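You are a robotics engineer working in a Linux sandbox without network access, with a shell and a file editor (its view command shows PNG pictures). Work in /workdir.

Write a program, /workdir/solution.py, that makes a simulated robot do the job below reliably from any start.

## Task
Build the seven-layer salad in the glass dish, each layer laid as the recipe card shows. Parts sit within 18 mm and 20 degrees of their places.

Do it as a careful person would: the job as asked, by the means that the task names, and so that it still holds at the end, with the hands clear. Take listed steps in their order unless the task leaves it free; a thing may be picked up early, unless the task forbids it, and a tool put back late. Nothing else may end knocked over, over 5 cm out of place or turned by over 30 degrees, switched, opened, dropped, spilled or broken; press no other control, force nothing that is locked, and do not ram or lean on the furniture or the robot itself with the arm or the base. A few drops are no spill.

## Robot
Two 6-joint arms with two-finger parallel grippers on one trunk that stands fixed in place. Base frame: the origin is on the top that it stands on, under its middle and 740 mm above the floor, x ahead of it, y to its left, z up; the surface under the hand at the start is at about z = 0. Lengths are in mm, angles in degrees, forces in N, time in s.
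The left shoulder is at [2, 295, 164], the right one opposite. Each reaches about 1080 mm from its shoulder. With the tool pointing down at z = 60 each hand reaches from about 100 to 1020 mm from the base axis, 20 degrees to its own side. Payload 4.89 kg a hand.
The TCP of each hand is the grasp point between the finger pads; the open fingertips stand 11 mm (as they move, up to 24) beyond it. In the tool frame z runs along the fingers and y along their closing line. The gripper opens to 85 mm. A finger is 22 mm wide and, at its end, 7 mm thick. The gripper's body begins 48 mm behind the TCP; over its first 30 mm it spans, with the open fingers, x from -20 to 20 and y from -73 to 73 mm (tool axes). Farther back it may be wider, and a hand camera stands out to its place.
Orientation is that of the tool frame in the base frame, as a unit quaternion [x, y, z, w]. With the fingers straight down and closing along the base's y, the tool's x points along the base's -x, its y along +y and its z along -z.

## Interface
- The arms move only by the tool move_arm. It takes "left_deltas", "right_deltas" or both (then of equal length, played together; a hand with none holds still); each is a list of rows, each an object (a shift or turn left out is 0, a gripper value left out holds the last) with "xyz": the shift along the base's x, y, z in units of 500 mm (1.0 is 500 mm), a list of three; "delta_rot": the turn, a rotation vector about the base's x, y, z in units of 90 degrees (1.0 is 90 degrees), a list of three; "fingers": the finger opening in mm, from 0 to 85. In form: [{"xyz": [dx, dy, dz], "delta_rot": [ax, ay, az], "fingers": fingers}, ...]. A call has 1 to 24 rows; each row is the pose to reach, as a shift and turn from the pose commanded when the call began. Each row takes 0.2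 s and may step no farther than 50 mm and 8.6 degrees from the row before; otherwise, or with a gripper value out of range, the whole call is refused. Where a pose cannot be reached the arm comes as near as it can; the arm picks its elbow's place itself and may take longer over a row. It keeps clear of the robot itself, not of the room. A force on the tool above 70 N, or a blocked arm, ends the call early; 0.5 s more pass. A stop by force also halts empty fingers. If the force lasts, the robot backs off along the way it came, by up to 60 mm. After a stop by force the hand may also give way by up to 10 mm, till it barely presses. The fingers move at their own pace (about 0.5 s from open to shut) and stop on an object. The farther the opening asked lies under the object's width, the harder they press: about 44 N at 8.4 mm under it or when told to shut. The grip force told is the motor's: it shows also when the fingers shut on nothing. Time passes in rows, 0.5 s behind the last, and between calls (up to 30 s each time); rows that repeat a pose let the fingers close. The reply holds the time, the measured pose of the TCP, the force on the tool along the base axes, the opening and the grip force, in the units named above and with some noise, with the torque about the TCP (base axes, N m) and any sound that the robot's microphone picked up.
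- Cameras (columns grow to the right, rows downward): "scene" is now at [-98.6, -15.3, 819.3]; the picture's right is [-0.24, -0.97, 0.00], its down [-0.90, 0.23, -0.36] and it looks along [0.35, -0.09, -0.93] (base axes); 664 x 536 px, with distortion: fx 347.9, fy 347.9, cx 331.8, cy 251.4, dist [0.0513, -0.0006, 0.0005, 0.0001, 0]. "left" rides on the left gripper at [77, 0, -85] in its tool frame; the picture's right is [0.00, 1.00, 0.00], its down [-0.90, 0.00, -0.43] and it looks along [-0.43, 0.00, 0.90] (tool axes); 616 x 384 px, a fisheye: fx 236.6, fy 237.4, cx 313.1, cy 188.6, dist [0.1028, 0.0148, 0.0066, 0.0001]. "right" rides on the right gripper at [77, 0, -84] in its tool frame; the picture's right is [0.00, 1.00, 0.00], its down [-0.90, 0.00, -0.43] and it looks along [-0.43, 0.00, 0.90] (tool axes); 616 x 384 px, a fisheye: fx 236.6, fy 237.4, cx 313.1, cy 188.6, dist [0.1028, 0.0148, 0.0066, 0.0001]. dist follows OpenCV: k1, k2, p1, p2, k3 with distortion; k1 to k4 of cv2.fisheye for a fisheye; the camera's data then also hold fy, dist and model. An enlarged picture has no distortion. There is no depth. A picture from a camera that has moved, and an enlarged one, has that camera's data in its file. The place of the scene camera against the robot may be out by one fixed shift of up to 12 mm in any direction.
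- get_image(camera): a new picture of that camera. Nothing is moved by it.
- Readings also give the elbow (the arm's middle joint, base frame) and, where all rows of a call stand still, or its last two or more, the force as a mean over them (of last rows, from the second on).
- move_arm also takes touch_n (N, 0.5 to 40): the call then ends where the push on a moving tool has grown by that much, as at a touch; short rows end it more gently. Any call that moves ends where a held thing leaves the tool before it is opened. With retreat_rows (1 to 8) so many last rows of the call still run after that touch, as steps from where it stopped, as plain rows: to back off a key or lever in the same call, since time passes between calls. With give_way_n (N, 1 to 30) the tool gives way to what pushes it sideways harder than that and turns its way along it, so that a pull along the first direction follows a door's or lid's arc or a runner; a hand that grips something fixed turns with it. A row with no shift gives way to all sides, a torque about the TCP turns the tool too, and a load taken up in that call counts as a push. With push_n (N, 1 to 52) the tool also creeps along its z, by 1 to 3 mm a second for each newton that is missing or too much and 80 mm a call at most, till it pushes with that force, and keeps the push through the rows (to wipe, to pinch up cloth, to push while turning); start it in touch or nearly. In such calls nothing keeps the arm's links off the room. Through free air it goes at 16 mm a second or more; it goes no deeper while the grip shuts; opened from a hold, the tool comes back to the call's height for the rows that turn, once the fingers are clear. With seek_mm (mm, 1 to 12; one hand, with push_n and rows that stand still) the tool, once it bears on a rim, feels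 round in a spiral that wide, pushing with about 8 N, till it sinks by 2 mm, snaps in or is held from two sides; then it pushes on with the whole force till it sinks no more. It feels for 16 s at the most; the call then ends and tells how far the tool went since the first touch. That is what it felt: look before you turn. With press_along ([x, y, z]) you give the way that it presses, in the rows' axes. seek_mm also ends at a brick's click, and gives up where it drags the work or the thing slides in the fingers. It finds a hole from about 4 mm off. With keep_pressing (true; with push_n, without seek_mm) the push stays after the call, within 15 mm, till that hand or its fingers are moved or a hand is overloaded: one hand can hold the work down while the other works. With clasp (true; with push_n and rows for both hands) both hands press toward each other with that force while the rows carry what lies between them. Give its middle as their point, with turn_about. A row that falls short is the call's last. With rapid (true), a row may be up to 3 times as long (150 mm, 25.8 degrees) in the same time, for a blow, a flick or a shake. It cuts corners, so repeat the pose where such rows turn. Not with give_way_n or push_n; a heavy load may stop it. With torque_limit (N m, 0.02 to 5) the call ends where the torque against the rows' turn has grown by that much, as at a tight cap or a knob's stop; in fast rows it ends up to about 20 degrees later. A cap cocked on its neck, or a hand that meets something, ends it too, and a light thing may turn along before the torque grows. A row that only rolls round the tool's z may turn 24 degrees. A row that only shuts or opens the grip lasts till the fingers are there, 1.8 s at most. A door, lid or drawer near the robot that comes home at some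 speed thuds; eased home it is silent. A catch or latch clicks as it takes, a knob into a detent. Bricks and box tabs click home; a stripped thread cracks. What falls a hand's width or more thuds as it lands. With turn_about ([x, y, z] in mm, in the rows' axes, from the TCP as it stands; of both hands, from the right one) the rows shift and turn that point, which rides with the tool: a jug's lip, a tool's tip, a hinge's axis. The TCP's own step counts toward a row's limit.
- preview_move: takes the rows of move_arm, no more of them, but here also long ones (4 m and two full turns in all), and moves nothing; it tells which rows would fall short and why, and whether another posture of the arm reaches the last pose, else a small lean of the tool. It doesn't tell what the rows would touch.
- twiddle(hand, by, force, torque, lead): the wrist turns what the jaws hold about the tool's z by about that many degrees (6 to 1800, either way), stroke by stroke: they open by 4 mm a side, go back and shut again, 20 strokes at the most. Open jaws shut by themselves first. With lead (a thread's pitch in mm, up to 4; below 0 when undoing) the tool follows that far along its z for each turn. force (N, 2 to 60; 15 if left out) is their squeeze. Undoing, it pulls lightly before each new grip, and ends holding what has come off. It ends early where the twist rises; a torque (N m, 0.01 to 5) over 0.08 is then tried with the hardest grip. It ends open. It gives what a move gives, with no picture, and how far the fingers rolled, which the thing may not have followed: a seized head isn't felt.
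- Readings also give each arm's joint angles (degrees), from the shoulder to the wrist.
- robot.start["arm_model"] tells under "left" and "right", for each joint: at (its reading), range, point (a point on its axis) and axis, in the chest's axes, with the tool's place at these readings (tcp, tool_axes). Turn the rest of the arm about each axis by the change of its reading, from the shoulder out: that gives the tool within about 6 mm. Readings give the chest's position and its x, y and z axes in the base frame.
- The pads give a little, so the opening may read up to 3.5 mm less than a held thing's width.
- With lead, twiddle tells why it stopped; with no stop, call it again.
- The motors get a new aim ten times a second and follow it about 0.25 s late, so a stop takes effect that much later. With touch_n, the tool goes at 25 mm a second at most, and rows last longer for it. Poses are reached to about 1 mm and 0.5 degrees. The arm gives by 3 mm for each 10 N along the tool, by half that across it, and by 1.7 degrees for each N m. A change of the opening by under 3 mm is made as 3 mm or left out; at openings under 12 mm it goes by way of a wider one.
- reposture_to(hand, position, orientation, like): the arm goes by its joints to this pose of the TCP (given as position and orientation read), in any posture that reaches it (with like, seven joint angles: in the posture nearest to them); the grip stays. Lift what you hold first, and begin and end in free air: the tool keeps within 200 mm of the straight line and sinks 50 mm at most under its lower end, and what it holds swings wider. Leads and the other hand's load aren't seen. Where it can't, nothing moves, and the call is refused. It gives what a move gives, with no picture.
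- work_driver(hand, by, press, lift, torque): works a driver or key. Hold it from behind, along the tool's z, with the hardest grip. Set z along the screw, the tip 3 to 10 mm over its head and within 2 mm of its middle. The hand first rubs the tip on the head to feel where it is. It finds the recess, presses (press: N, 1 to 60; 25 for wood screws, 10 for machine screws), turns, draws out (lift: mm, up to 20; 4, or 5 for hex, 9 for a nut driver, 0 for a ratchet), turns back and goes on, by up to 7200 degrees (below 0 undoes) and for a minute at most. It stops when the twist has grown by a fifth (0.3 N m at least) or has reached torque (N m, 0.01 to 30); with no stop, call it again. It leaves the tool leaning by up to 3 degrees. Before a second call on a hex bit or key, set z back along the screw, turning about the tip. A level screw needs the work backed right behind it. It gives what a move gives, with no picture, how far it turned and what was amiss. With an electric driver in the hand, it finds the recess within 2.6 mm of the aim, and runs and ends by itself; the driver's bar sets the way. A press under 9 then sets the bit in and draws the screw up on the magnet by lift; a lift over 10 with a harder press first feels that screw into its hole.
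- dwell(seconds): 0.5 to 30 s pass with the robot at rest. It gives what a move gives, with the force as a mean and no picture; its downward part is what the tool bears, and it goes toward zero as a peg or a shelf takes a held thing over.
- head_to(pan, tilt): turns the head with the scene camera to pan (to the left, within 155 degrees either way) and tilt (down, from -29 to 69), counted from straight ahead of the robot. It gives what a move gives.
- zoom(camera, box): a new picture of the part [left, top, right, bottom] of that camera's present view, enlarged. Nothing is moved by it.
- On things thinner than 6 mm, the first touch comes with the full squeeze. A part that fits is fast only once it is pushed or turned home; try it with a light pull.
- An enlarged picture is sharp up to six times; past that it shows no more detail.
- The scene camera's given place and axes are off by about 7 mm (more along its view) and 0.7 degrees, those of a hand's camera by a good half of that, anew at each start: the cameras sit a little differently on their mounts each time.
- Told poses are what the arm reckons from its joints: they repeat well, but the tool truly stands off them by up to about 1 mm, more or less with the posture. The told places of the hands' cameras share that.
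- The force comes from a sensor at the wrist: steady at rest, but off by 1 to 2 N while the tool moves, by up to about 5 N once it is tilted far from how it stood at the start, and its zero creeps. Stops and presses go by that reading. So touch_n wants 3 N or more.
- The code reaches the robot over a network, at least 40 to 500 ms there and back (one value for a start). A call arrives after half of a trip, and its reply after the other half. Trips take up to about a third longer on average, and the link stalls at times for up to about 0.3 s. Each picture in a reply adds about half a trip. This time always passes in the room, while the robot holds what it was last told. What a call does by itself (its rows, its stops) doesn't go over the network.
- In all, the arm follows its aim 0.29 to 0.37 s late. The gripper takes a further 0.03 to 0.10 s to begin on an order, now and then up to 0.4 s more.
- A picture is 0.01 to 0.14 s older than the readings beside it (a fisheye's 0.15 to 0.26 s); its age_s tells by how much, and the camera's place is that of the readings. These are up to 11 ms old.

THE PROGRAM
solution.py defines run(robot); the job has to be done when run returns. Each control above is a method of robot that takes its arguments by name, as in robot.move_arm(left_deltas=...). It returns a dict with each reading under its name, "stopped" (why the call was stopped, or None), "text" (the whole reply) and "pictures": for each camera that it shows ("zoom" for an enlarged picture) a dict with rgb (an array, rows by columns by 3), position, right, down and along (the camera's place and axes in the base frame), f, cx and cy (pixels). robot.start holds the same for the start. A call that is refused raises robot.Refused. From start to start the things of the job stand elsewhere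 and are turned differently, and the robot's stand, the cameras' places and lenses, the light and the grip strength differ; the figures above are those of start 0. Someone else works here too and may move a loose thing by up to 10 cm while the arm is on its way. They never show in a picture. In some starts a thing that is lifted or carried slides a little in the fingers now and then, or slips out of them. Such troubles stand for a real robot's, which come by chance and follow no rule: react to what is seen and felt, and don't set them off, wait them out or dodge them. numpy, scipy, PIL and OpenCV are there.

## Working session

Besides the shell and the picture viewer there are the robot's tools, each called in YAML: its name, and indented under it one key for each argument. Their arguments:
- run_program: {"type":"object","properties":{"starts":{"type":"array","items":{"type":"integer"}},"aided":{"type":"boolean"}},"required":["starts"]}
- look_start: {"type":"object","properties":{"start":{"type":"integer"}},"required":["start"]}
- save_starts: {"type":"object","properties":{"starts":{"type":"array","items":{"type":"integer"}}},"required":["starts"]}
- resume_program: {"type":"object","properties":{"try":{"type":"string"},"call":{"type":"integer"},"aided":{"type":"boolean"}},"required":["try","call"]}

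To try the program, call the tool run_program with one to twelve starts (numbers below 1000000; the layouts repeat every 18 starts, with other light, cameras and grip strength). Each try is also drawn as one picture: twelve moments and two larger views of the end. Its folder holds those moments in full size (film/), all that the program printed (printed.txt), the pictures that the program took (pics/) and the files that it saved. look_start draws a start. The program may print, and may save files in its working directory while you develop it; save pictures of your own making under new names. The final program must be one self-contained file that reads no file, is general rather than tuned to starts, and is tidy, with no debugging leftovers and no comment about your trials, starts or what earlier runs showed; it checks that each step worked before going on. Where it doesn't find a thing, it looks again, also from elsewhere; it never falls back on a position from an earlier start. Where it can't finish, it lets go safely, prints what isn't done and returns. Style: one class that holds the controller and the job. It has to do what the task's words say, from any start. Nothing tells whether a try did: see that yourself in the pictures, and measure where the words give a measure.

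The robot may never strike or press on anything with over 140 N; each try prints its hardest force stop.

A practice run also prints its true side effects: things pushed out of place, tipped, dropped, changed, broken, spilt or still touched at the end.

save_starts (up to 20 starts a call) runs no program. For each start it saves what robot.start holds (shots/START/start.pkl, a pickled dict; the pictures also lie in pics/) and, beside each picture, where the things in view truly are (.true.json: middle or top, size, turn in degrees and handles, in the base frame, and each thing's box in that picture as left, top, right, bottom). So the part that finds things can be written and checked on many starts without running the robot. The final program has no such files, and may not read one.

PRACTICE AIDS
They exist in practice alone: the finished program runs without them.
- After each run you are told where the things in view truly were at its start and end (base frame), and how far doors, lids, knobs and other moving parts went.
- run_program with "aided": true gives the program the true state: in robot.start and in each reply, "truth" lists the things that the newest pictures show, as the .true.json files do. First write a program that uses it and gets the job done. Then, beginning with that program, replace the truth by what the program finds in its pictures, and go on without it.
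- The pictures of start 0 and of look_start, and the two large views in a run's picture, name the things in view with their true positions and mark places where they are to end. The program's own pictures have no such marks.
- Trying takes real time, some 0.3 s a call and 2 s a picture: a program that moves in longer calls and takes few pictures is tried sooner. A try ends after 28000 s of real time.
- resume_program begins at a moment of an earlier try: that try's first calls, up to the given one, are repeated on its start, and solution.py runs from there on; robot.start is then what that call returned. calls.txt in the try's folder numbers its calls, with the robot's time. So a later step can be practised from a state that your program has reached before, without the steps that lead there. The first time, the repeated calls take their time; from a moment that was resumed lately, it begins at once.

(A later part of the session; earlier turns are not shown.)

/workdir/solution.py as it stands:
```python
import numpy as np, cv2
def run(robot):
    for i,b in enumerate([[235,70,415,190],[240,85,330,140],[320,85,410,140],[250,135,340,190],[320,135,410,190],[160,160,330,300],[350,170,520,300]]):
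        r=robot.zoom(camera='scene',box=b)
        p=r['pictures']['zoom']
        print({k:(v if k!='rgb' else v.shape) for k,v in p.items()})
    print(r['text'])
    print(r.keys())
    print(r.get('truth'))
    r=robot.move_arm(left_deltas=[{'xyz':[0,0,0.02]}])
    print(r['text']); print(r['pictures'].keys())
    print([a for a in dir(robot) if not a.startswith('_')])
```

View /workdir/tmp/a.png

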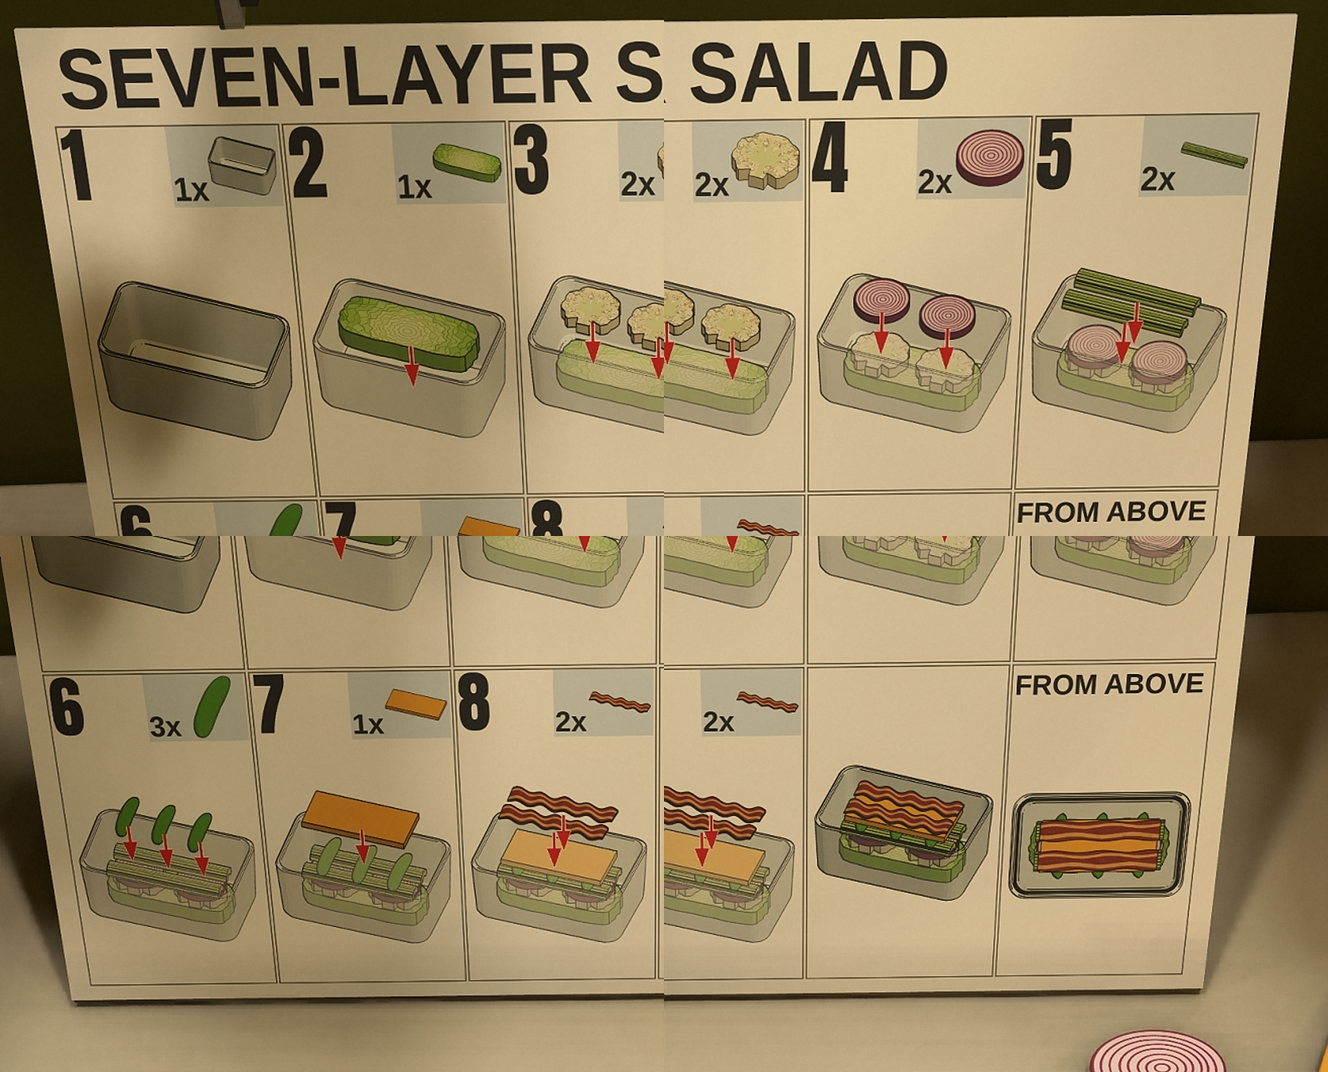

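View /workdir/tmp/b.png

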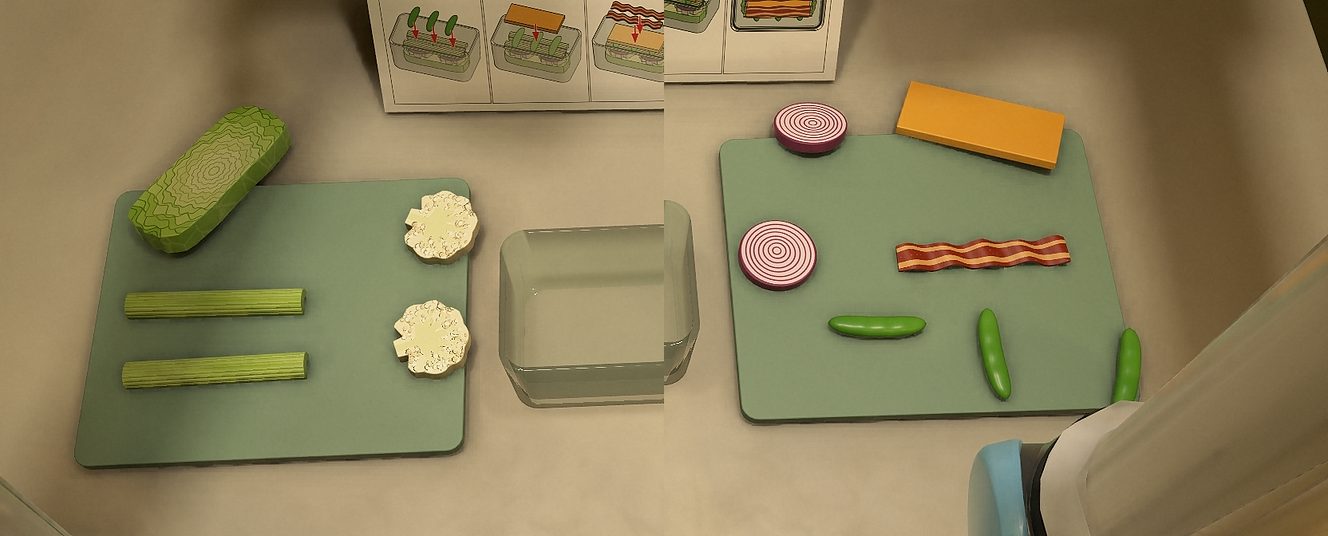

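```bash
cd /workdir; mkdir -p dev; cat > dev/base.py <<'E'
import numpy as np, cv2, pickle, json
from scipy.spatial.transform import Rotation as Rot
DOWN=np.diag([-1.,1.,-1.])
def tool(yaw,pitch=0,roll=0):
    return Rot.from_euler('z',yaw,degrees=True).as_matrix()@Rot.from_euler('yx',[pitch,roll],degrees=True).as_matrix()@DOWN
class Dev:
    def __init__(s,robot):
        s.r=robot; s.last=dict(robot.start); s.n=0; s.log=[]
    def upd(s,r):
        s.last.update({k:v for k,v in r.items() if k!='pictures'}); return r
    def pose(s,h):
        return np.array(s.last[h+'_position'],float),Rot.from_quat(s.last[h+'_orientation']).as_matrix()
    def go(s,h,p=None,R=None,fingers=None,step=35.,**kw):
        while True:
            p0,R0=s.pose(h)
            p1=p0 if p is None else np.array(p,float); R1=R0 if R is None else R
            rv=Rot.from_matrix(R1@R0.T).as_rotvec(degrees=True)
            n=max(1,int(np.ceil(max(np.linalg.norm(p1-p0)/step,np.linalg.norm(rv)/8))))
            rows=[{'xyz':list((p1-p0)*k/n/500),'delta_rot':list(rv*k/n/90)} for k in range(1,min(n,24)+1)]
            if fingers is not None:
                for x in rows: x['fingers']=fingers
            r=s.upd(s.r.move_arm(**{h+'_deltas':rows},**kw))
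            if r['stopped']: print('STOP',r['stopped'])
            if n<=24 or r['stopped']: break
        e=np.linalg.norm(s.pose(h)[0]-p1)
        if e>3 and not r['stopped']: print('SHORT',h,p1,s.pose(h)[0],r['text'])
        return r
    def pic(s,c,box=None,tag=''):
        r=s.r.get_image(camera=c) if box is None else s.r.zoom(camera=c,box=box)
        s.upd(r); p=list(r['pictures'].values())[0]; s.n+=1
        s.log.append(dict(tag=tag,cam=c,pic=p,truth=r.get('truth'),last={k:v for k,v in s.last.items() if k not in('pictures','truth')}))
        return p
    def save(s): pickle.dump(s.log,open('log.pkl','wb'))
E
cat dev/base.py > solution.py; cat >> solution.py <<'E'
def run(robot):
    d=Dev(robot)
    d.go('left',[400,250,380]); d.go('right',[400,-300,350])
    # card close-ups
    d.go('left',[400,-10,230],tool(0,-35))
    d.pic('left',tag='card')
    for b in ([130,20,330,150],[300,20,500,150],[130,130,330,260],[300,130,500,260]): d.pic('left',b,tag='card')
    d.go('left',[340,5,200],tool(0))
    d.pic('left',tag='dish'); d.pic('left',[170,20,450,200],tag='dish')
    d.go('left',[289,5,130],tool(-90))
    d.pic('left',tag='dish')
    for w in (85,70,64,58,50):
        d.go('left',[289,5,110],tool(-90),fingers=w)
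        d.go('left',fingers=w)
        r=d.go('left',[289,5,30],tool(-90),step=4,touch_n=3)
        print(w,r['left_position'],r['left_width'],r['left_contact_force'],r['stopped'])
        if w==58:
            print(r['text'])
            d.pic('left',tag='in'); d.pic('scene',[280,195,370,275],tag='in')
            print([t for t in d.last['truth'] if 'dish' in t['name']])
    d.go('left',[289,5,110],tool(-90),fingers=58)
    d.go('right',[289,-250,170],tool(90,-50))
    d.pic('right',tag='side'); d.pic('right',[200,60,420,260],tag='side')
    d.save()
E
```

```text
(no output)
```

run_program:
  starts: [3]
  aided: true

```text
start 3: the program ran to its end; ended at 55 s after 34 calls; force stops 0; side effects: none; picture: runs/003_start3/film.png
truly, at the start (base frame, mm): glass dish middle [289.0, 5.0, 40.0], turned -90.0 degrees; iceberg slab middle [437.0, 331.0, 22.0], turned -32.0 degrees; cauliflower slice middle [384.0, 150.0, 18.0], turned 159.0 degrees; cauliflower slice middle [289.0, 153.0, 18.0], turned -161.0 degrees; onion slice middle [441.0, -191.0, 14.0], turned -78.0 degrees; onion slice middle [330.0, -154.0, 17.0], turned 65.0 degrees; celery stick middle [328.0, 318.0, 18.0], turned -91.0 degrees; celery stick middle [273.0, 312.0, 18.0], turned -89.0 degrees; pea pod middle [226.0, -389.0, 18.0], turned 71.0 degrees; pea pod middle [245.0, -297.0, 18.0], turned -89.0 degrees; pea pod middle [270.0, -219.0, 18.0], turned -3.0 degrees; cheddar slice middle [437.0, -322.0, 15.0], turned -112.0 degrees; bacon rasher middle [324.0, -304.0, 16.0], turned -90.0 degrees; bacon rasher middle [89.0, 158.0, 4.0], turned 105.0 degrees; recipe card middle [593.0, -11.0, 133.0], turned -92.0 degrees; prep board middle [319.0, -258.0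, 6.0], turned -91.0 degrees
truly, at the end (base frame, mm): glass dish middle [289.0, 5.0, 40.0], turned -90.0 degrees; iceberg slab middle [437.0, 331.0, 22.0], turned -32.0 degrees; cauliflower slice middle [384.0, 150.0, 18.0], turned 159.0 degrees; cauliflower slice middle [289.0, 153.0, 18.0], turned -161.0 degrees; onion slice middle [441.0, -191.0, 14.0], turned -78.0 degrees; onion slice middle [330.0, -154.0, 17.0], turned 65.0 degrees; celery stick middle [328.0, 318.0, 18.0], turned -91.0 degrees; celery stick middle [273.0, 312.0, 18.0], turned -89.0 degrees; pea pod middle [245.0, -297.0, 18.0], turned -89.0 degrees; pea pod middle [270.0, -219.0, 18.0], turned -3.0 degrees; cheddar slice middle [437.0, -322.0, 15.0], turned -112.0 degrees; bacon rasher middle [324.0, -304.0, 16.0], turned -90.0 degrees; bacon rasher middle [89.0, 158.0, 4.0], turned 105.0 degrees; prep board middle [319.0, -258.0, 6.0], turned -91.0 degrees; prep board middle [319.0, 270.0, 6.0], turned -90.0 degrees; recipe card middle [593.0, -11.0, 133.0], turned -92.0 degrees
long as the tool got
time_s: 41.3
left_position: [289.3, 4.4, 57.5]
left_orientation: [0.707, 0.708, -0.001, 0.001]
left_contact_force: [0.0, 0.3, 0.9]
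left_wrist_torque: [-0.05, -0.02, 0.01]
left_width: 58.4
left_finger_force: 0.4
left_joint angles: [44.6, 11.1, 0.0, 124.8, 136.1, 89.8, -45.3]
left_elbow: [113.0, 358.2, 580.8]
right_position: [400.0, -299.6, 349.8]
right_orientation: [0.001, 1.0, 0.0, 0.0]
right_contact_force: [1.1, 0.5, 0.6]
right_wrist_torque: [-0.07, 0.16, -0.01]
right_width: 85.1
right_finger_force: 0.2
right_joint angles: [-2.3, -21.5, 0.0, 106.7, 85.2, 90.0, -2.3]
right_elbow: [-95.1, -407.0, 559.0]
left joints allow a turn about the tool's z of: [130.0, -220.0]
chest position: [0.1, -0.2, 164.0]
chest axes: [[1.0, 0.0, 0.0], [0.0, 1.0, 0.0], [0.0, 0.0, 1.0]]
head pan, tilt: [-2.8, 66.0]
stopped in row 16 (left hand): the force on the tool changed by as much as was asked; the commanded pose now lies on the row's line, as far along as the tool got
[{'name': 'glass dish', 'centre': [289.0, 5.0, 40.0], 'size': [182.0, 112.0, 80.0], 'yaw': -90.0, 'tilt': 0, 'foot_top_z': [0.0, 80.0]}]
STOP stopped in row 16 (left hand): the force on the tool changed by as much as was asked; the commanded pose now lies on the row's line, as far along as the tool got
50 [289.3, 4.5, 57.0] 50.5 [0.3, 0.2, 0.8] stopped in row 16 (left hand): the force on the tool changed by as much as was asked; the commanded pose now lies on the row's line, as far along as the tool got
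SHORT right [ 289. -250.  170.] [ 293.9 -252.3  178.4] time_s: 54.0
left_position: [288.0, 6.1, 110.3]
left_orientation: [0.707, 0.708, -0.002, 0.001]
left_contact_force: [0.3, 0.4, -0.3]
left_wrist_torque: [-0.06, 0.03, -0.02]
left_width: 58.4
left_finger_force: 0.1
left_joint angles: [44.5, 5.2, 0.0, 121.7, 127.1, 89.7, -45.4]
left_elbow: [82.9, 388.1, 587.1]
right_position: [293.9, -252.3, 178.4]
right_orientation: [-0.621, 0.67, 0.287, 0.29]
right_contact_force: [0.9, 0.0, -0.8]
right_wrist_torque: [0.12, 0.1, 0.13]
right_width: 85.1
right_finger_force: 0.0
right_joint angles: [-39.4, -41.8, 0.0, 144.3, 68.8, 53.5, -136.5]
right_elbow: [-154.0, -234.9, 481.1]
right hand out of reach, approached as far as the arm can: row 13 (row 13: the arm would meet the robot's body; short by 9.0 mm and 4.0 degrees)
right joints allow a turn about the tool's z of: [40.0, 0.0]
chest position: [0.1, -0.2, 164.0]
chest axes: [[1.0, 0.0, 0.0], [0.0, 1.0, 0.0], [0.0, 0.0, 1.0]]
head pan, tilt: [-2.8, 66.0]
```

```bash
cd /workdir; grep -E "^(85|70|64|58|50) " runs/003_start3/printed.txt | cut -c1-90; ls runs/003_start3 runs/003_start3/pics | head -50; cat > dev/mont.py <<'E'
import cv2,numpy as np
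def mont(ims,cols,path,labels=None,scale=1):
    ims=[cv2.resize(i,None,fx=scale,fy=scale,interpolation=cv2.INTER_AREA) if scale!=1 else i for i in ims]
    H=max(i.shape[0] for i in ims);W=max(i.shape[1] for i in ims)
    rows=(len(ims)+cols-1)//cols
    o=np.zeros((rows*H,cols*W,3),np.uint8)
    for k,i in enumerate(ims):
        if i.ndim==2: i=np.dstack([i]*3)
        y,x=k//cols*H,k%cols*W
        o[y:y+i.shape[0],x:x+i.shape[1]]=i[:,:,::-1]
        if labels is not None: cv2.putText(o,str(labels[k]),(x+3,y+14),0,0.45,(255,255,0),1)
    cv2.imwrite(path,o)
E
python3 -c "
import pickle,sys; sys.path.insert(0,'dev'); from mont import *
L=pickle.load(open('runs/003_start3/log.pkl','rb'))
mont([l['pic']['rgb'] for l in L[5:]]+[L[0]['pic']['rgb']],3,'tmp/a.png')
mont([l['pic']['rgb'] for l in L[1:5]],2,'tmp/b.png')
"
```

```text
85 [289.0, 4.7, 85.3] 85.1 [-0.4, 0.0, 1.4] stopped in row 9 (left hand): the force on the
70 [289.6, 4.3, 57.3] 70.3 [0.1, 0.1, 1.2] stopped in row 16 (left hand): the force on the
64 [289.0, 5.2, 57.7] 64.4 [0.6, -0.4, 1.2] stopped in row 16 (left hand): the force on th
58 [289.3, 4.4, 57.5] 58.4 [0.0, 0.3, 0.9] stopped in row 16 (left hand): the force on the
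50 [289.3, 4.5, 57.0] 50.5 [0.3, 0.2, 0.8] stopped in row 16 (left hand): the force on the
runs/003_start3:
calls.txt
film
film.png
log.pkl
pics
printed.txt
solution.py

runs/003_start3/pics:
000_left.json
000_left.png
000_right.json
000_right.png
000_scene.json
000_scene.png
005_left.json
005_left.png
006_zoom.json
006_zoom.png
007_zoom.json
007_zoom.png
008_zoom.json
008_zoom.png
009_zoom.json
009_zoom.png
011_left.json
011_left.png
012_zoom.json
012_zoom.png
015_left.json
015_left.png
033_left.json
033_left.png
034_zoom.json
034_zoom.png
041_right.json
041_right.png
043_zoom.json
043_zoom.png
```

View /workdir/tmp/a.png

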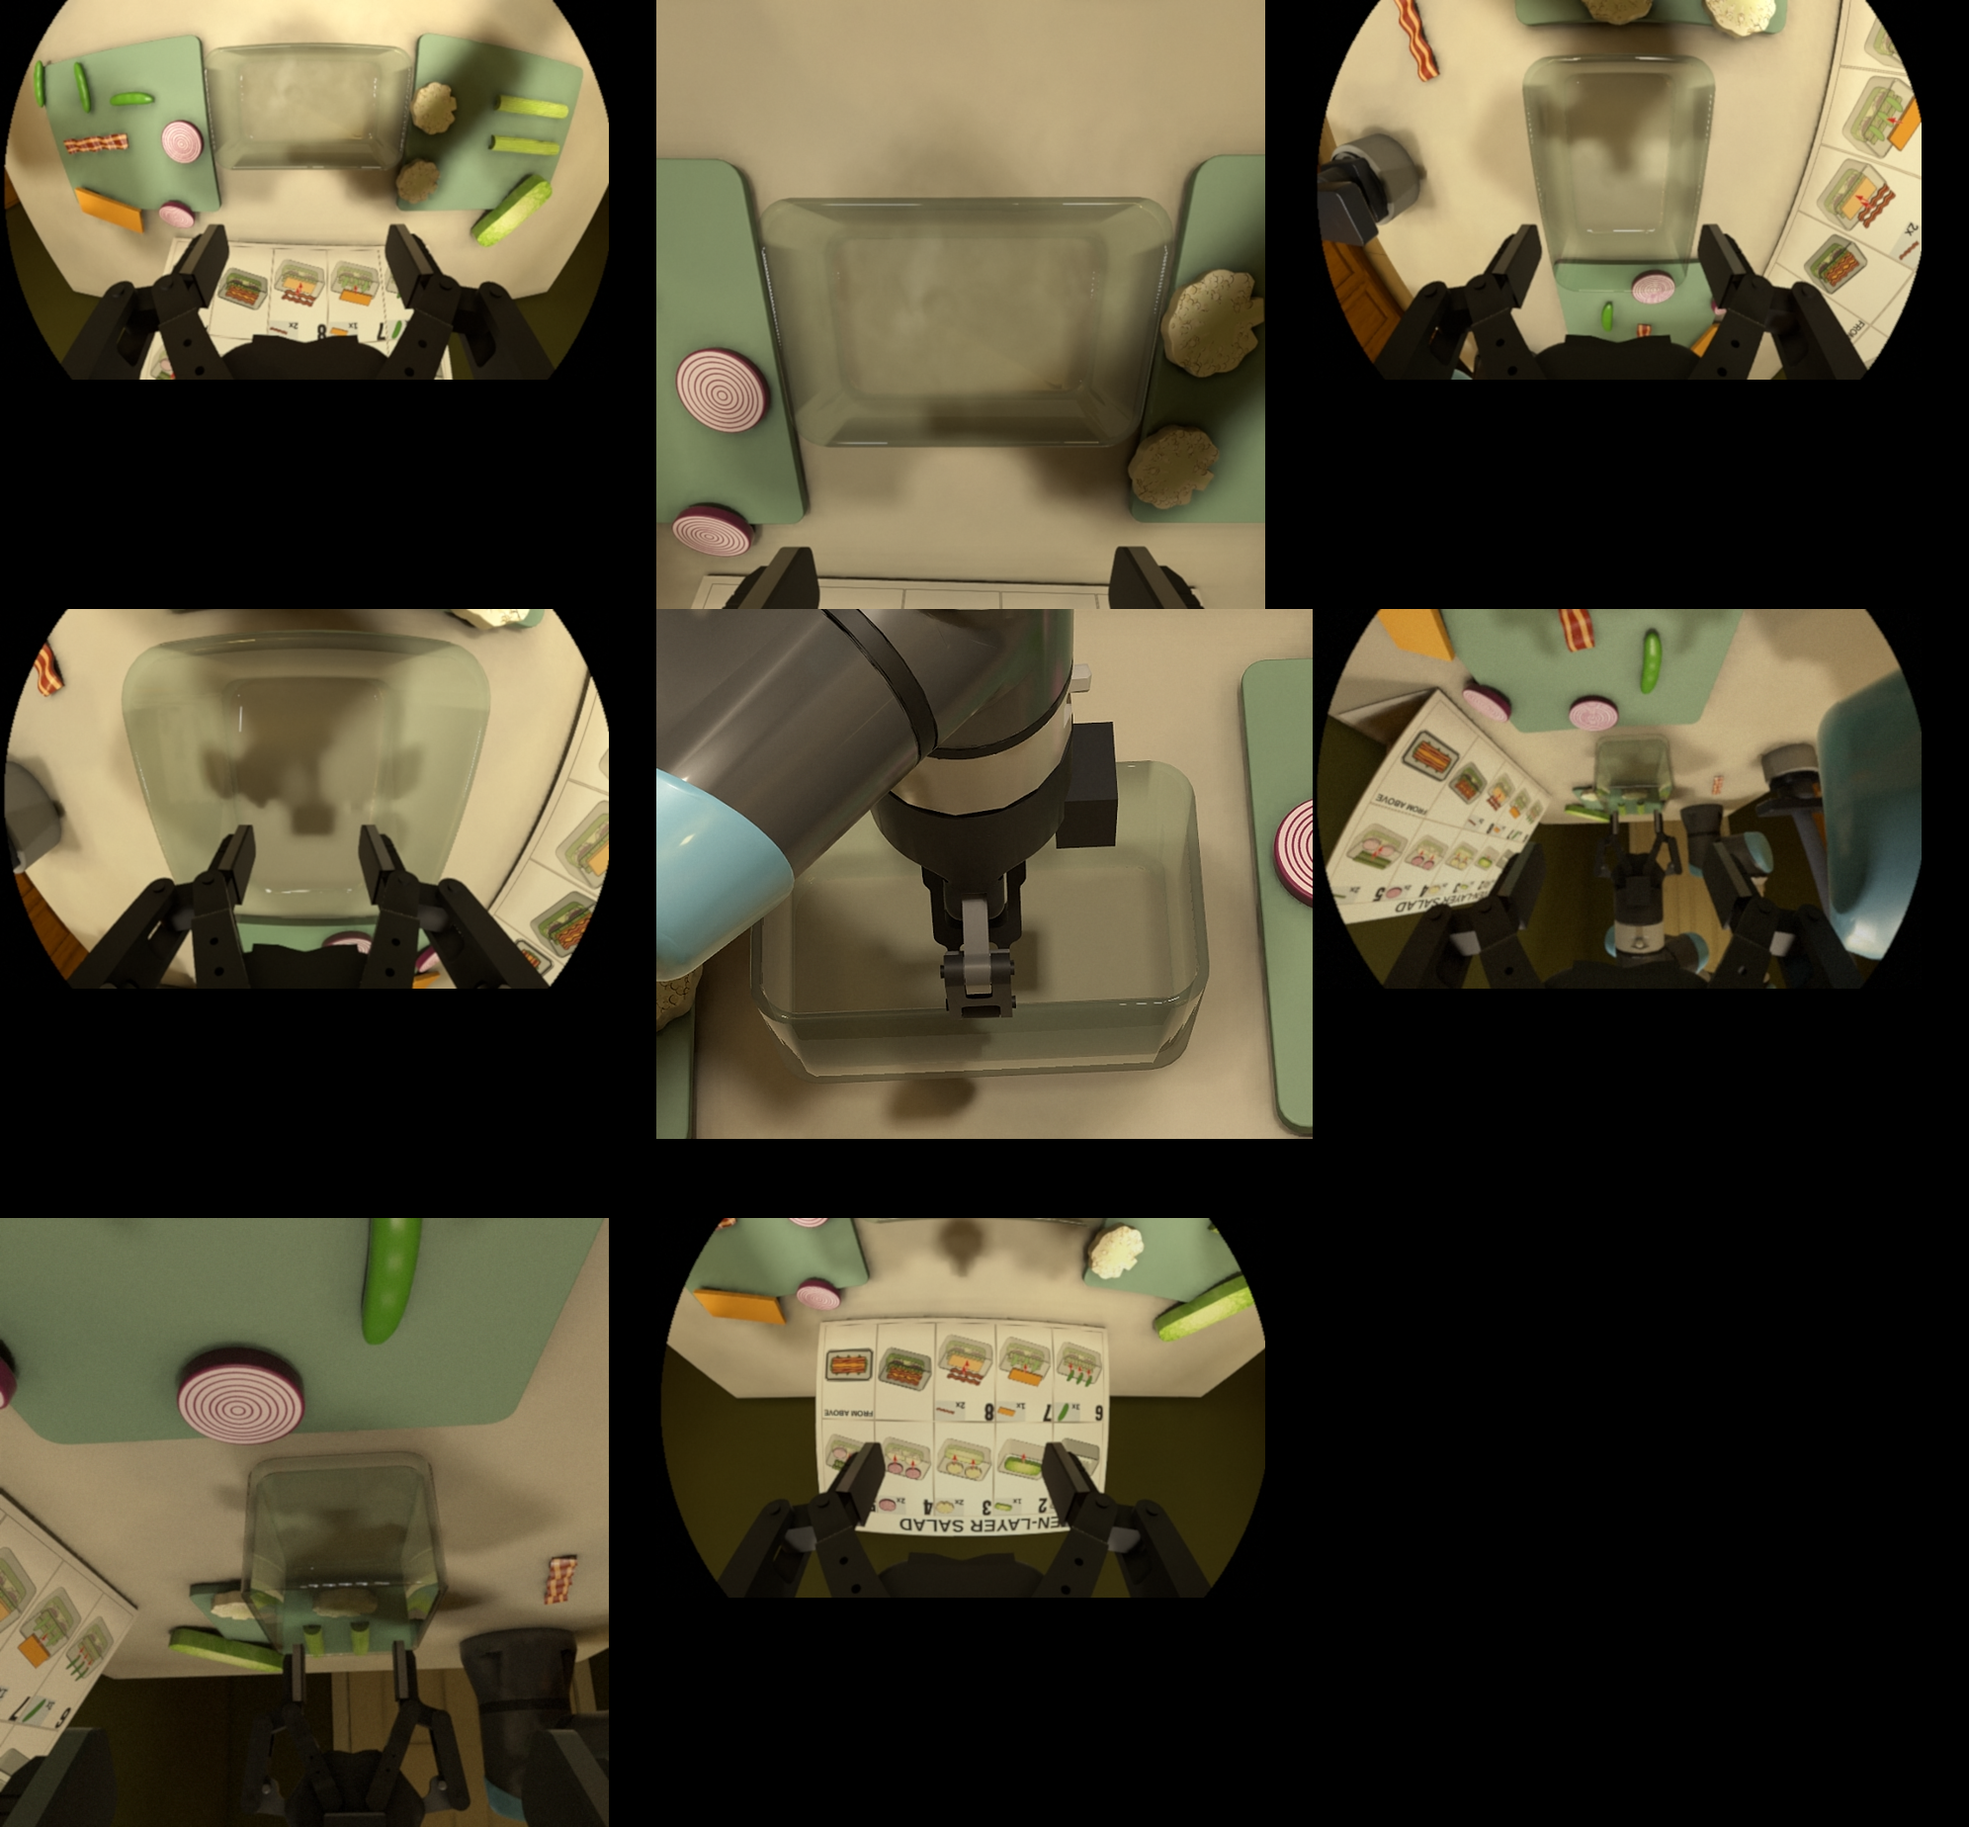

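```bash
cd /workdir; python3 -c "
import cv2,numpy as np
I=[cv2.imread(f'runs/002_start3/pics/00{i}_zoom.png') for i in range(1,8)]
cs=[I[1][250:450,300:520],I[2][250:450,0:140],I[2][250:450,140:360],I[2][250:450,355:575],I[3][235:435,60:280],I[3][235:435,460:664],I[4][215:415,140:360],I[4][215:415,330:550]]
cs[1]=I[1][250:450,510:664]
import sys; sys.path.insert(0,'dev'); from mont import *
mont([cv2.resize(c[:,:,::-1],None,fx=2.2,fy=2.2,interpolation=cv2.INTER_CUBIC) for c in cs],4,'tmp/a.png')
"
```

```text
(no output)
```

View /workdir/tmp/a.png

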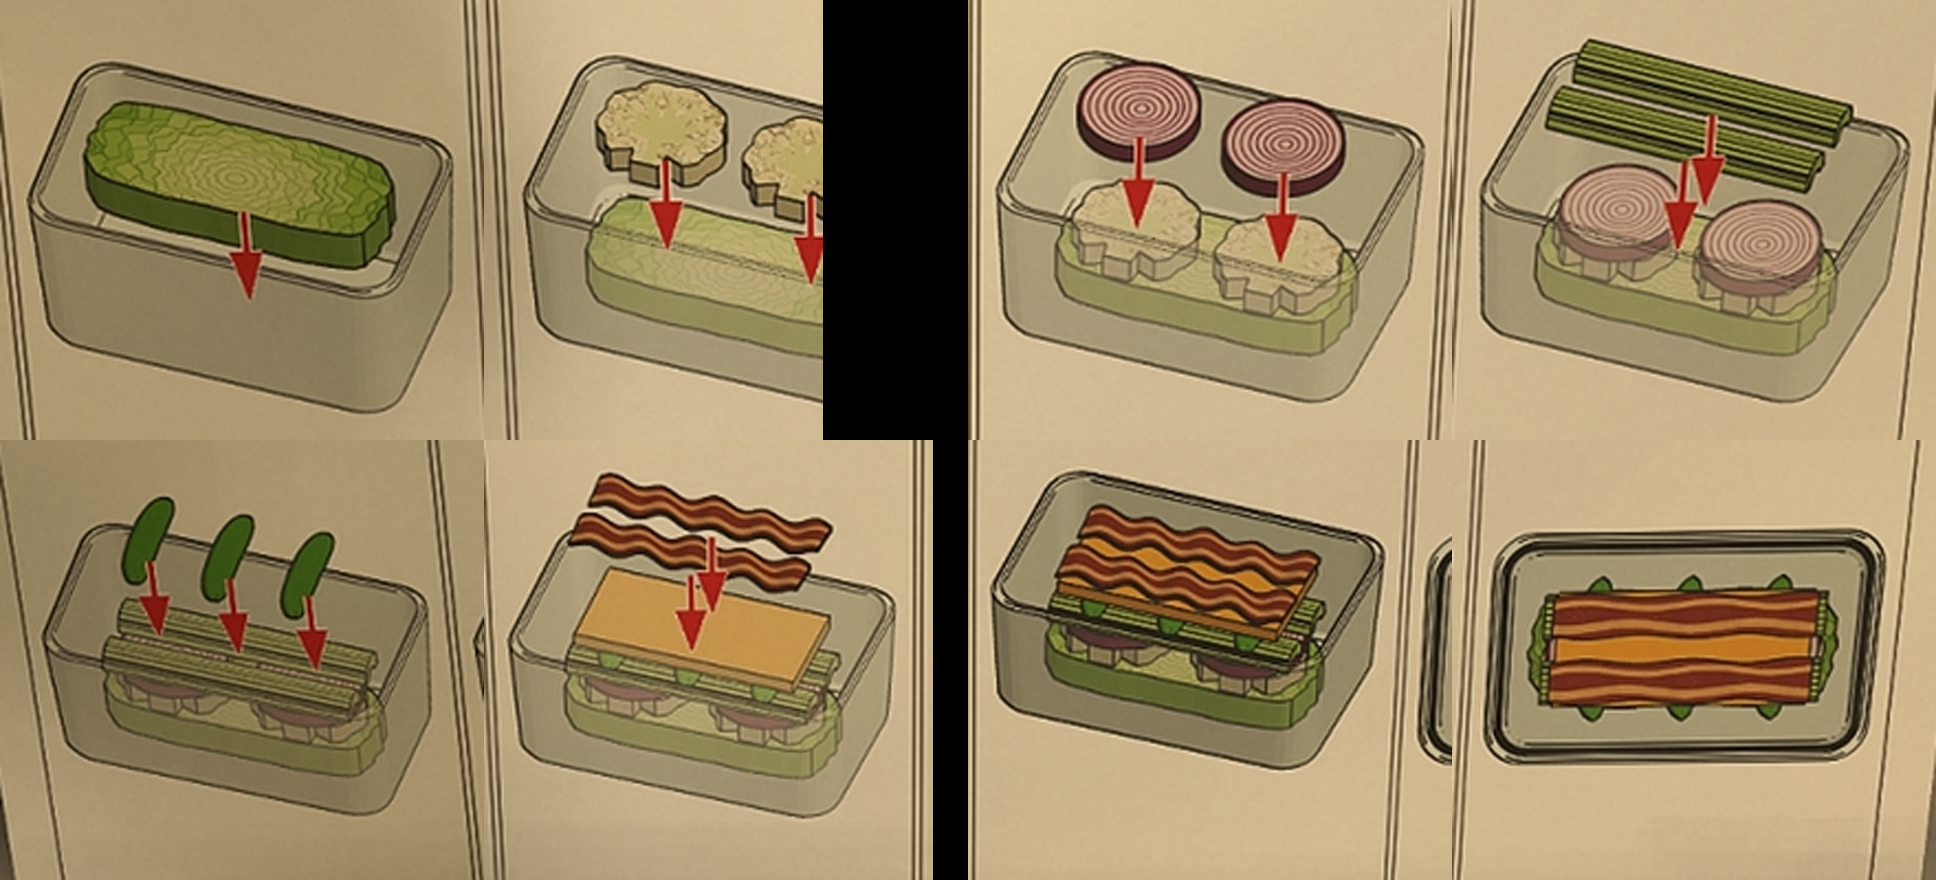

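```bash
cd /workdir; cat dev/base.py > solution.py; cat >> solution.py <<'E'
B=[(167,154,-172),(162,287,5),(101,133,-149),(89,158,105),(76,209,110),(49,250,-52),(80,142,-171),(177,287,45),(131,202,-150),(5,193,-103),(164,134,-100),(146,239,-106),(91,154,58),(170,304,-153),(-32,135,118),(124,245,-18),(120,204,150),(182,474,94)]
def prev(d,h,poses):
    p0,R0=d.pose(h); rows=[]
    for p,R in poses:
        rows.append({'xyz':list((np.array(p)-p0)/500),'delta_rot':list(Rot.from_matrix(R@R0.T).as_rotvec(degrees=True)/90)})
    return d.r.preview_move(**{h+'_deltas':rows})
def run(robot):
    d=Dev(robot)
    d.go('left',[400,250,330]); d.go('right',[420,-560,300])
    d.go('left',[330,150,200])
    d.pic('scene')
    first=True
    for x,y,a in B:
        for yaw in (a,a+180):
            yaw=(yaw+180)%360-180
            r=prev(d,'left',[([x,y,150],tool(yaw)),([x,y,24],tool(yaw))])
            if first: print(r); first=False
            print('L',x,y,yaw,r['text'].replace('\n',' | ')[:230])
    d.go('left',[420,560,300]); 
    d.pic('scene')
    d.go('right',[330,0,200])
    for x,y,a in B:
        if y<230: continue
        for yaw in (a,a+180):
            yaw=(yaw+180)%360-180
            r=prev(d,'right',[([x,y,150],tool(yaw)),([x,y,24],tool(yaw))])
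            print('R',x,y,yaw,r['text'].replace('\n',' | ')[:230])
    d.save()
E
```

```text
(no output)
```

run_program:
  starts: [17]
  aided: true

```text
start 17: the program ran to its end; ended at 22 s after 57 calls; force stops 0; side effects: none; picture: runs/004_start17/film.png
truly, at the start (base frame, mm): glass dish middle [281.0, 115.0, 40.0], turned -90.0 degrees; iceberg slab middle [411.0, 480.0, 22.0], turned 64.0 degrees; cauliflower slice middle [354.0, 280.0, 18.0], turned -106.0 degrees; cauliflower slice middle [237.0, 289.0, 18.0], turned 164.0 degrees; onion slice middle [395.0, -91.0, 17.0], turned -95.0 degrees; onion slice middle [311.0, -97.0, 17.0], turned 63.0 degrees; celery stick middle [323.0, 418.0, 18.0], turned -88.0 degrees; celery stick middle [253.0, 409.0, 18.0], turned -91.0 degrees; pea pod middle [251.0, -157.0, 18.0], turned -101.0 degrees; pea pod middle [248.0, -297.0, 18.0], turned -37.0 degrees; pea pod middle [320.0, -15.0, 6.0], turned -94.0 degrees; cheddar slice middle [437.0, -236.0, 15.0], turned -13.0 degrees; bacon rasher middle [324.0, -223.0, 16.0], turned -94.0 degrees; bacon rasher middle [182.0, 474.0, 4.0], turned 94.0 degrees; recipe card middle [595.0, 89.0, 133.0], turned -90.0 degrees; prep board middle [317.0, 369.0, 6.0], turned -87.0 degrees
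truly, at the end (base frame, mm): glass dish middle [281.0, 115.0, 40.0], turned -90.0 degrees; iceberg slab middle [411.0, 480.0, 22.0], turned 64.0 degrees; cauliflower slice middle [354.0, 280.0, 18.0], turned -106.0 degrees; cauliflower slice middle [237.0, 289.0, 18.0], turned 164.0 degrees; onion slice middle [395.0, -91.0, 17.0], turned -95.0 degrees; onion slice middle [311.0, -97.0, 17.0], turned 63.0 degrees; celery stick middle [323.0, 418.0, 18.0], turned -88.0 degrees; celery stick middle [253.0, 409.0, 18.0], turned -91.0 degrees; pea pod middle [251.0, -157.0, 18.0], turned -101.0 degrees; pea pod middle [248.0, -297.0, 18.0], turned -37.0 degrees; pea pod middle [320.0, -15.0, 6.0], turned -94.0 degrees; cheddar slice middle [437.0, -236.0, 15.0], turned -13.0 degrees; bacon rasher middle [324.0, -223.0, 16.0], turned -94.0 degrees; bacon rasher middle [182.0, 474.0, 4.0], turned 94.0 degrees; prep board middle [322.0, -177.0, 6.0], turned -95.0 degrees; recipe card middle [595.0, 89.0, 133.0], turned -90.0 degrees
ort: row 1, 2 (row 1: joint 6 at its end (1 is at the shoulder); short by 123.0 mm and 64.0 degrees; no clear posture reaches the last pose from here)
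R 49 250 -52 right hand would fall short: row 1, 2 (row 1: the arm would meet the other arm; short by 136.0 mm and 19.0 degrees; no clear posture reaches the last pose from here; it does with the tool turned by [9.0, -12.0, 0.0] degrees about 
R 49 250 128 right hand would fall short: row 1, 2 (row 1: the arm would meet the other arm; short by 117.0 mm and 39.0 degrees; no clear posture reaches the last pose from here; it does with the tool turned by [9.0, -12.0, 0.0] degrees about 
R 177 287 45 right hand would fall short: row 1, 2 (row 1: the arm would meet the other arm; short by 128.0 mm and 18.0 degrees; no clear posture reaches the last pose from here)
R 177 287 -135 right hand would fall short: row 1, 2 (row 1: the arm would meet the other arm; short by 99.0 mm and 41.0 degrees; no clear posture reaches the last pose from here)
R 146 239 -106 right hand would fall short: row 1, 2 (row 1: the arm would meet the other arm; short by 106.0 mm and 37.0 degrees; no clear posture reaches the last pose from here)
R 146 239 74 right hand would fall short: row 1, 2 (row 1: the arm would meet the other arm; short by 97.0 mm and 23.0 degrees; no clear posture reaches the last pose from here; it does with the tool turned by [29.0, -8.0, 0.0] degrees about t
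R 170 304 -153 right hand would fall short: row 1, 2 (row 1: the arm would meet the other arm; short by 123.0 mm and 54.0 degrees; no clear posture reaches the last pose from here)
R 170 304 27 right hand would fall short: row 1, 2 (row 1: the arm would meet the other arm; short by 141.0 mm and 11.0 degrees; no clear posture reaches the last pose from here)
R 124 245 -18 right hand would fall short: row 1, 2 (row 1: the arm would meet the other arm; short by 105.0 mm and 6.0 degrees; no clear posture reaches the last pose from here)
R 124 245 162 right hand would fall short: row 1, 2 (row 1: the arm would meet the other arm; short by 89.0 mm and 45.0 degrees; no clear posture reaches the last pose from here)
R 182 474 94 right hand would fall short: row 1, 2 (row 1: the arm would meet the other arm; short by 280.0 mm and 53.0 degrees; no clear posture reaches the last pose from here)
R 182 474 -86 right hand would fall short: row 1, 2 (row 1: the arm would meet the other arm; short by 276.0 mm and 48.0 degrees; no clear posture reaches the last pose from here)
```

```bash
cd /workdir; grep -v "^R " runs/004_start17/printed.txt | sed 's/left hand would fall short//; s/(1 is at the shoulder)//; s/no clear posture reaches the last pose from here/NCP/' | cut -c1-200; python3 -c "
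import pickle,sys; sys.path.insert(0,'dev'); from mont import *
L=pickle.load(open('runs/004_start17/log.pkl','rb'))
mont([l['pic']['rgb'] for l in L],2,'tmp/a.png')"
```

```text
{'stopped': None, 'text': 'every row is in reach', 'every row is in reach': '', 'truth': [{'name': 'glass dish', 'centre': [281.0, 115.0, 40.0], 'size': [182.0, 112.0, 80.0], 'yaw': -90.0, 'tilt': 0, 
L 167 154 -172 every row is in reach
L 167 154 8 every row is in reach
L 162 287 5 : row 1, 2 (row 1: the arm would meet the robot's body; short by 19.0 mm and 0.0 degrees; NCP; it does with the tool turned by [19.0, 23.0, 0.0] degrees about 
L 162 287 -175 : row 2 (row 2: the arm would meet the robot's body; short by 126.0 mm and 1.0 degrees; NCP; it does with the tool turned by [15.0, 1.0, 0.0] degrees about the
L 101 133 -149 every row is in reach
L 101 133 31 every row is in reach
L 89 158 105 every row is in reach
L 89 158 -75 every row is in reach
L 76 209 110 : row 2 (row 2: the arm would meet the robot's body; short by 41.0 mm and 0.0 degrees; NCP; it does with the tool turned by [-6.0, -14.0, 0.0] degrees about th
L 76 209 -70 : row 2 (row 2: the arm would meet the robot's body; short by 85.0 mm and 0.0 degrees; NCP; it does with the tool turned by [6.0, 14.0, 0.0] degrees about the 
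L 49 250 -52 : row 1, 2 (row 1: the arm would meet the robot's body; short by 36.0 mm and 6.0 degrees; NCP; it does with the tool turned by [30.0, -4.0, 0.0] degrees about 
L 49 250 128 : row 2 (row 2: the arm would meet the robot's body; short by 126.0 mm and 0.0 degrees; NCP; it does with the tool turned by [9.0, -12.0, 0.0] degrees about th
L 80 142 -171 every row is in reach
L 80 142 9 every row is in reach
L 177 287 45 : row 1, 2 (row 1: the arm would meet the robot's body; short by 12.0 mm and 2.0 degrees; NCP; it does with the tool turned by [11.0, 11.0, 0.0] degrees about 
L 177 287 -135 : row 1, 2 (row 1: the arm would meet the robot's body; short by 29.0 mm and 18.0 degrees; NCP; it does with the tool turned by [11.0, 11.0, 0.0] degrees about
L 131 202 -150 : row 2 (row 2: the arm would meet the robot's body; short by 26.0 mm and 0.0 degrees; NCP; it does with the tool turned by [13.0, 7.0, 0.0] degrees about the 
L 131 202 30 : row 2 (row 2: the arm would meet the robot's body; short by 28.0 mm and 0.0 degrees; NCP; it does with the tool turned by [4.0, 14.0, 0.0] degrees about the 
L 5 193 -103 : row 2 (row 2: the arm would meet the robot's body; short by 22.0 mm and 0.0 degrees; NCP; it does with the tool turned by [3.0, 15.0, 0.0] degrees about the 
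L 5 193 77 : row 2 (row 2: the arm would meet the robot's body; short by 22.0 mm and 0.0 degrees; NCP; it does with the tool turned by [-13.0, -8.0, 0.0] degrees about th
L 164 134 -100 every row is in reach
L 164 134 80 every row is in reach
L 146 239 -106 : row 1, 2 (row 1: the arm would meet the robot's body; short by 11.0 mm and 5.0 degrees; another posture of the arm reaches the last pose)
L 146 239 74 : row 1, 2 (row 1: the arm would meet the robot's body; short by 10.0 mm and 3.0 degrees; another posture of the arm reaches the last pose)
L 91 154 58 every row is in reach
L 91 154 -122 every row is in reach
L 170 304 -153 : row 1, 2 (row 1: the arm would meet the robot's body; short by 31.0 mm and 21.0 degrees; NCP; it does with the tool turned by [27.0, 14.0, 0.0] degrees about
L 170 304 27 : row 1, 2 (row 1: the arm would meet the robot's body; short by 21.0 mm and 3.0 degrees; NCP; it does with the tool turned by [9.0, 29.0, 0.0] degrees about t
L -32 135 118 : row 1, 2 (row 1: joint 6 at its end ; short by 45.0 mm and 14.0 degrees; another posture of the arm reaches the last pose)
L -32 135 -62 every row is in reach
L 124 245 -18 : row 1, 2 (row 1: the arm would meet the robot's body; short by 6.0 mm and 0.0 degrees; NCP; it does with the tool turned by [7.0, -13.0, 0.0] degrees about t
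L 124 245 162 : row 1, 2 (row 1: joint 6 at its end ; short by 13.0 mm and 9.0 degrees; NCP; it does with the tool turned by [14.0, -5.0, 0.0] degrees 
L 120 204 150 : row 1, 2 (row 1: joint 6 at its end ; short by 15.0 mm and 10.0 degrees; NCP; it does with the tool turned by [13.0, -8.0, 0.0] degrees
L 120 204 -30 : row 2 (row 2: the arm would meet the robot's body; short by 67.0 mm and 0.0 degrees; NCP; it does with the tool turned by [8.0, 13.0, 0.0] degrees about the 
L 182 474 94 : row 1, 2 (row 1: the arm would meet the robot's body; short by 117.0 mm and 31.0 degrees; NCP)
L 182 474 -86 : row 1, 2 (row 1: the arm would meet the robot's body; short by 149.0 mm and 35.0 degrees; NCP)
```

View /workdir/tmp/a.png

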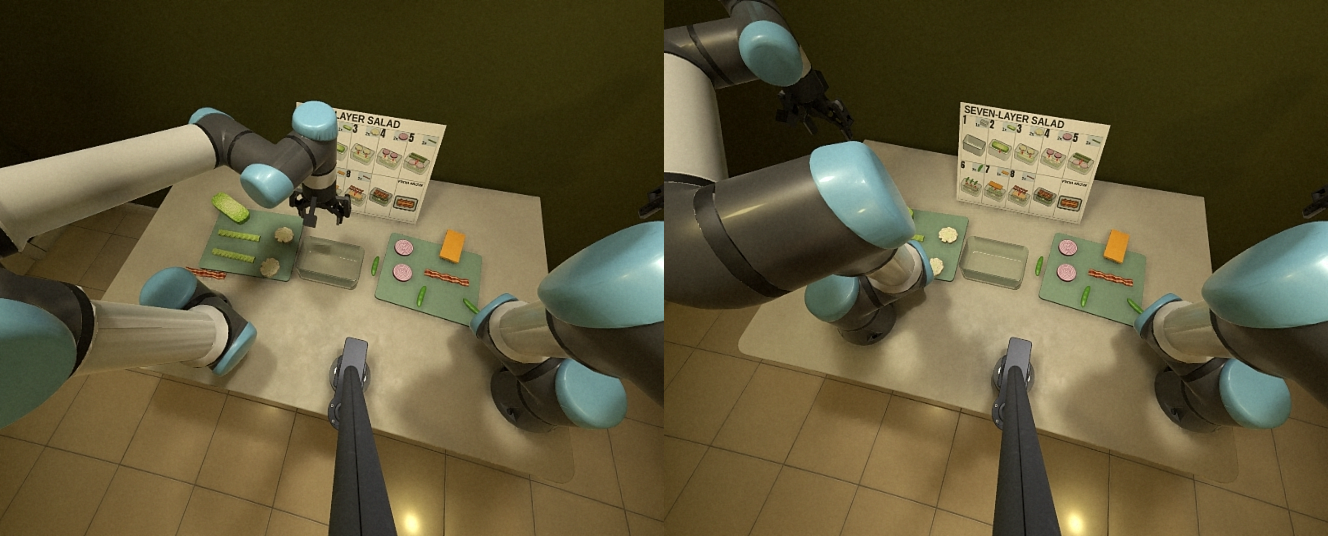

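```bash
cd /workdir; cat dev/base.py > solution.py; cat >> solution.py <<'E'
B=[(162,287,5),(76,209,110),(49,250,-52),(177,287,45),(131,202,-150),(5,193,-103),(146,239,-106),(170,304,-153),(124,245,-18),(120,204,150),(182,474,94)]
def rows(d,h,start,way):
    p0,R0=d.pose(h); out=[]; a=np.array(start,float)
    for w in way:
        w=np.array(w,float)
        n=max(1,int(np.ceil(abs(w[3]-a[3])/45)))
        for k in range(1,n+1):
            q=a+(w-a)*k/n
            out.append({'xyz':list((q[:3]-p0)/500),'delta_rot':list(Rot.from_matrix(tool(*q[3:])@R0.T).as_rotvec(degrees=True)/90)})
        a=w
    return out
def run(robot):
    d=Dev(robot)
    d.go('left',[400,250,330]); d.go('right',[420,-560,300])
    d.go('left',[380,250,200],tool(-30))
    for x,y,a in B:
        for yaw in (a,a+180):
            s=''
            for pitch in (-50,-40,-30,-20,-10,0,10,20,30,40,50):
                z=tool(yaw,pitch)[:,2]; p=np.array([x,y,22.]); w=p-250*z
                r=np.hypot(w[0]-60,w[1]-420)
                if r<170: s+=' '*5; continue
                head=np.degrees(np.arctan2(w[1]-420,w[0]-60)+np.arcsin(133/r))
                yw=(yaw-head+180)%360-180+head
                out=np.array([w[0]-60,w[1]-420,0])/r
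                way=[[380,250,200,yw,pitch,0],[*(p+out*80+[0,0,120]),yw,pitch,0],[*(p-z*70),yw,pitch,0],[*p,yw,pitch,0]]
                t=robot.preview_move(left_deltas=rows(d,'left',[380,250,200,-30,0,0],way))['text']
                s+=f'{pitch:+4d} ' if 'every row' in t else ('   j ' if 'joint' in t.split(';')[0] else '   . ')
            print(f'{x:4d}{y:4d}{(yaw+180)%360-180:5d} |',s)
E
```

```text
(no output)
```

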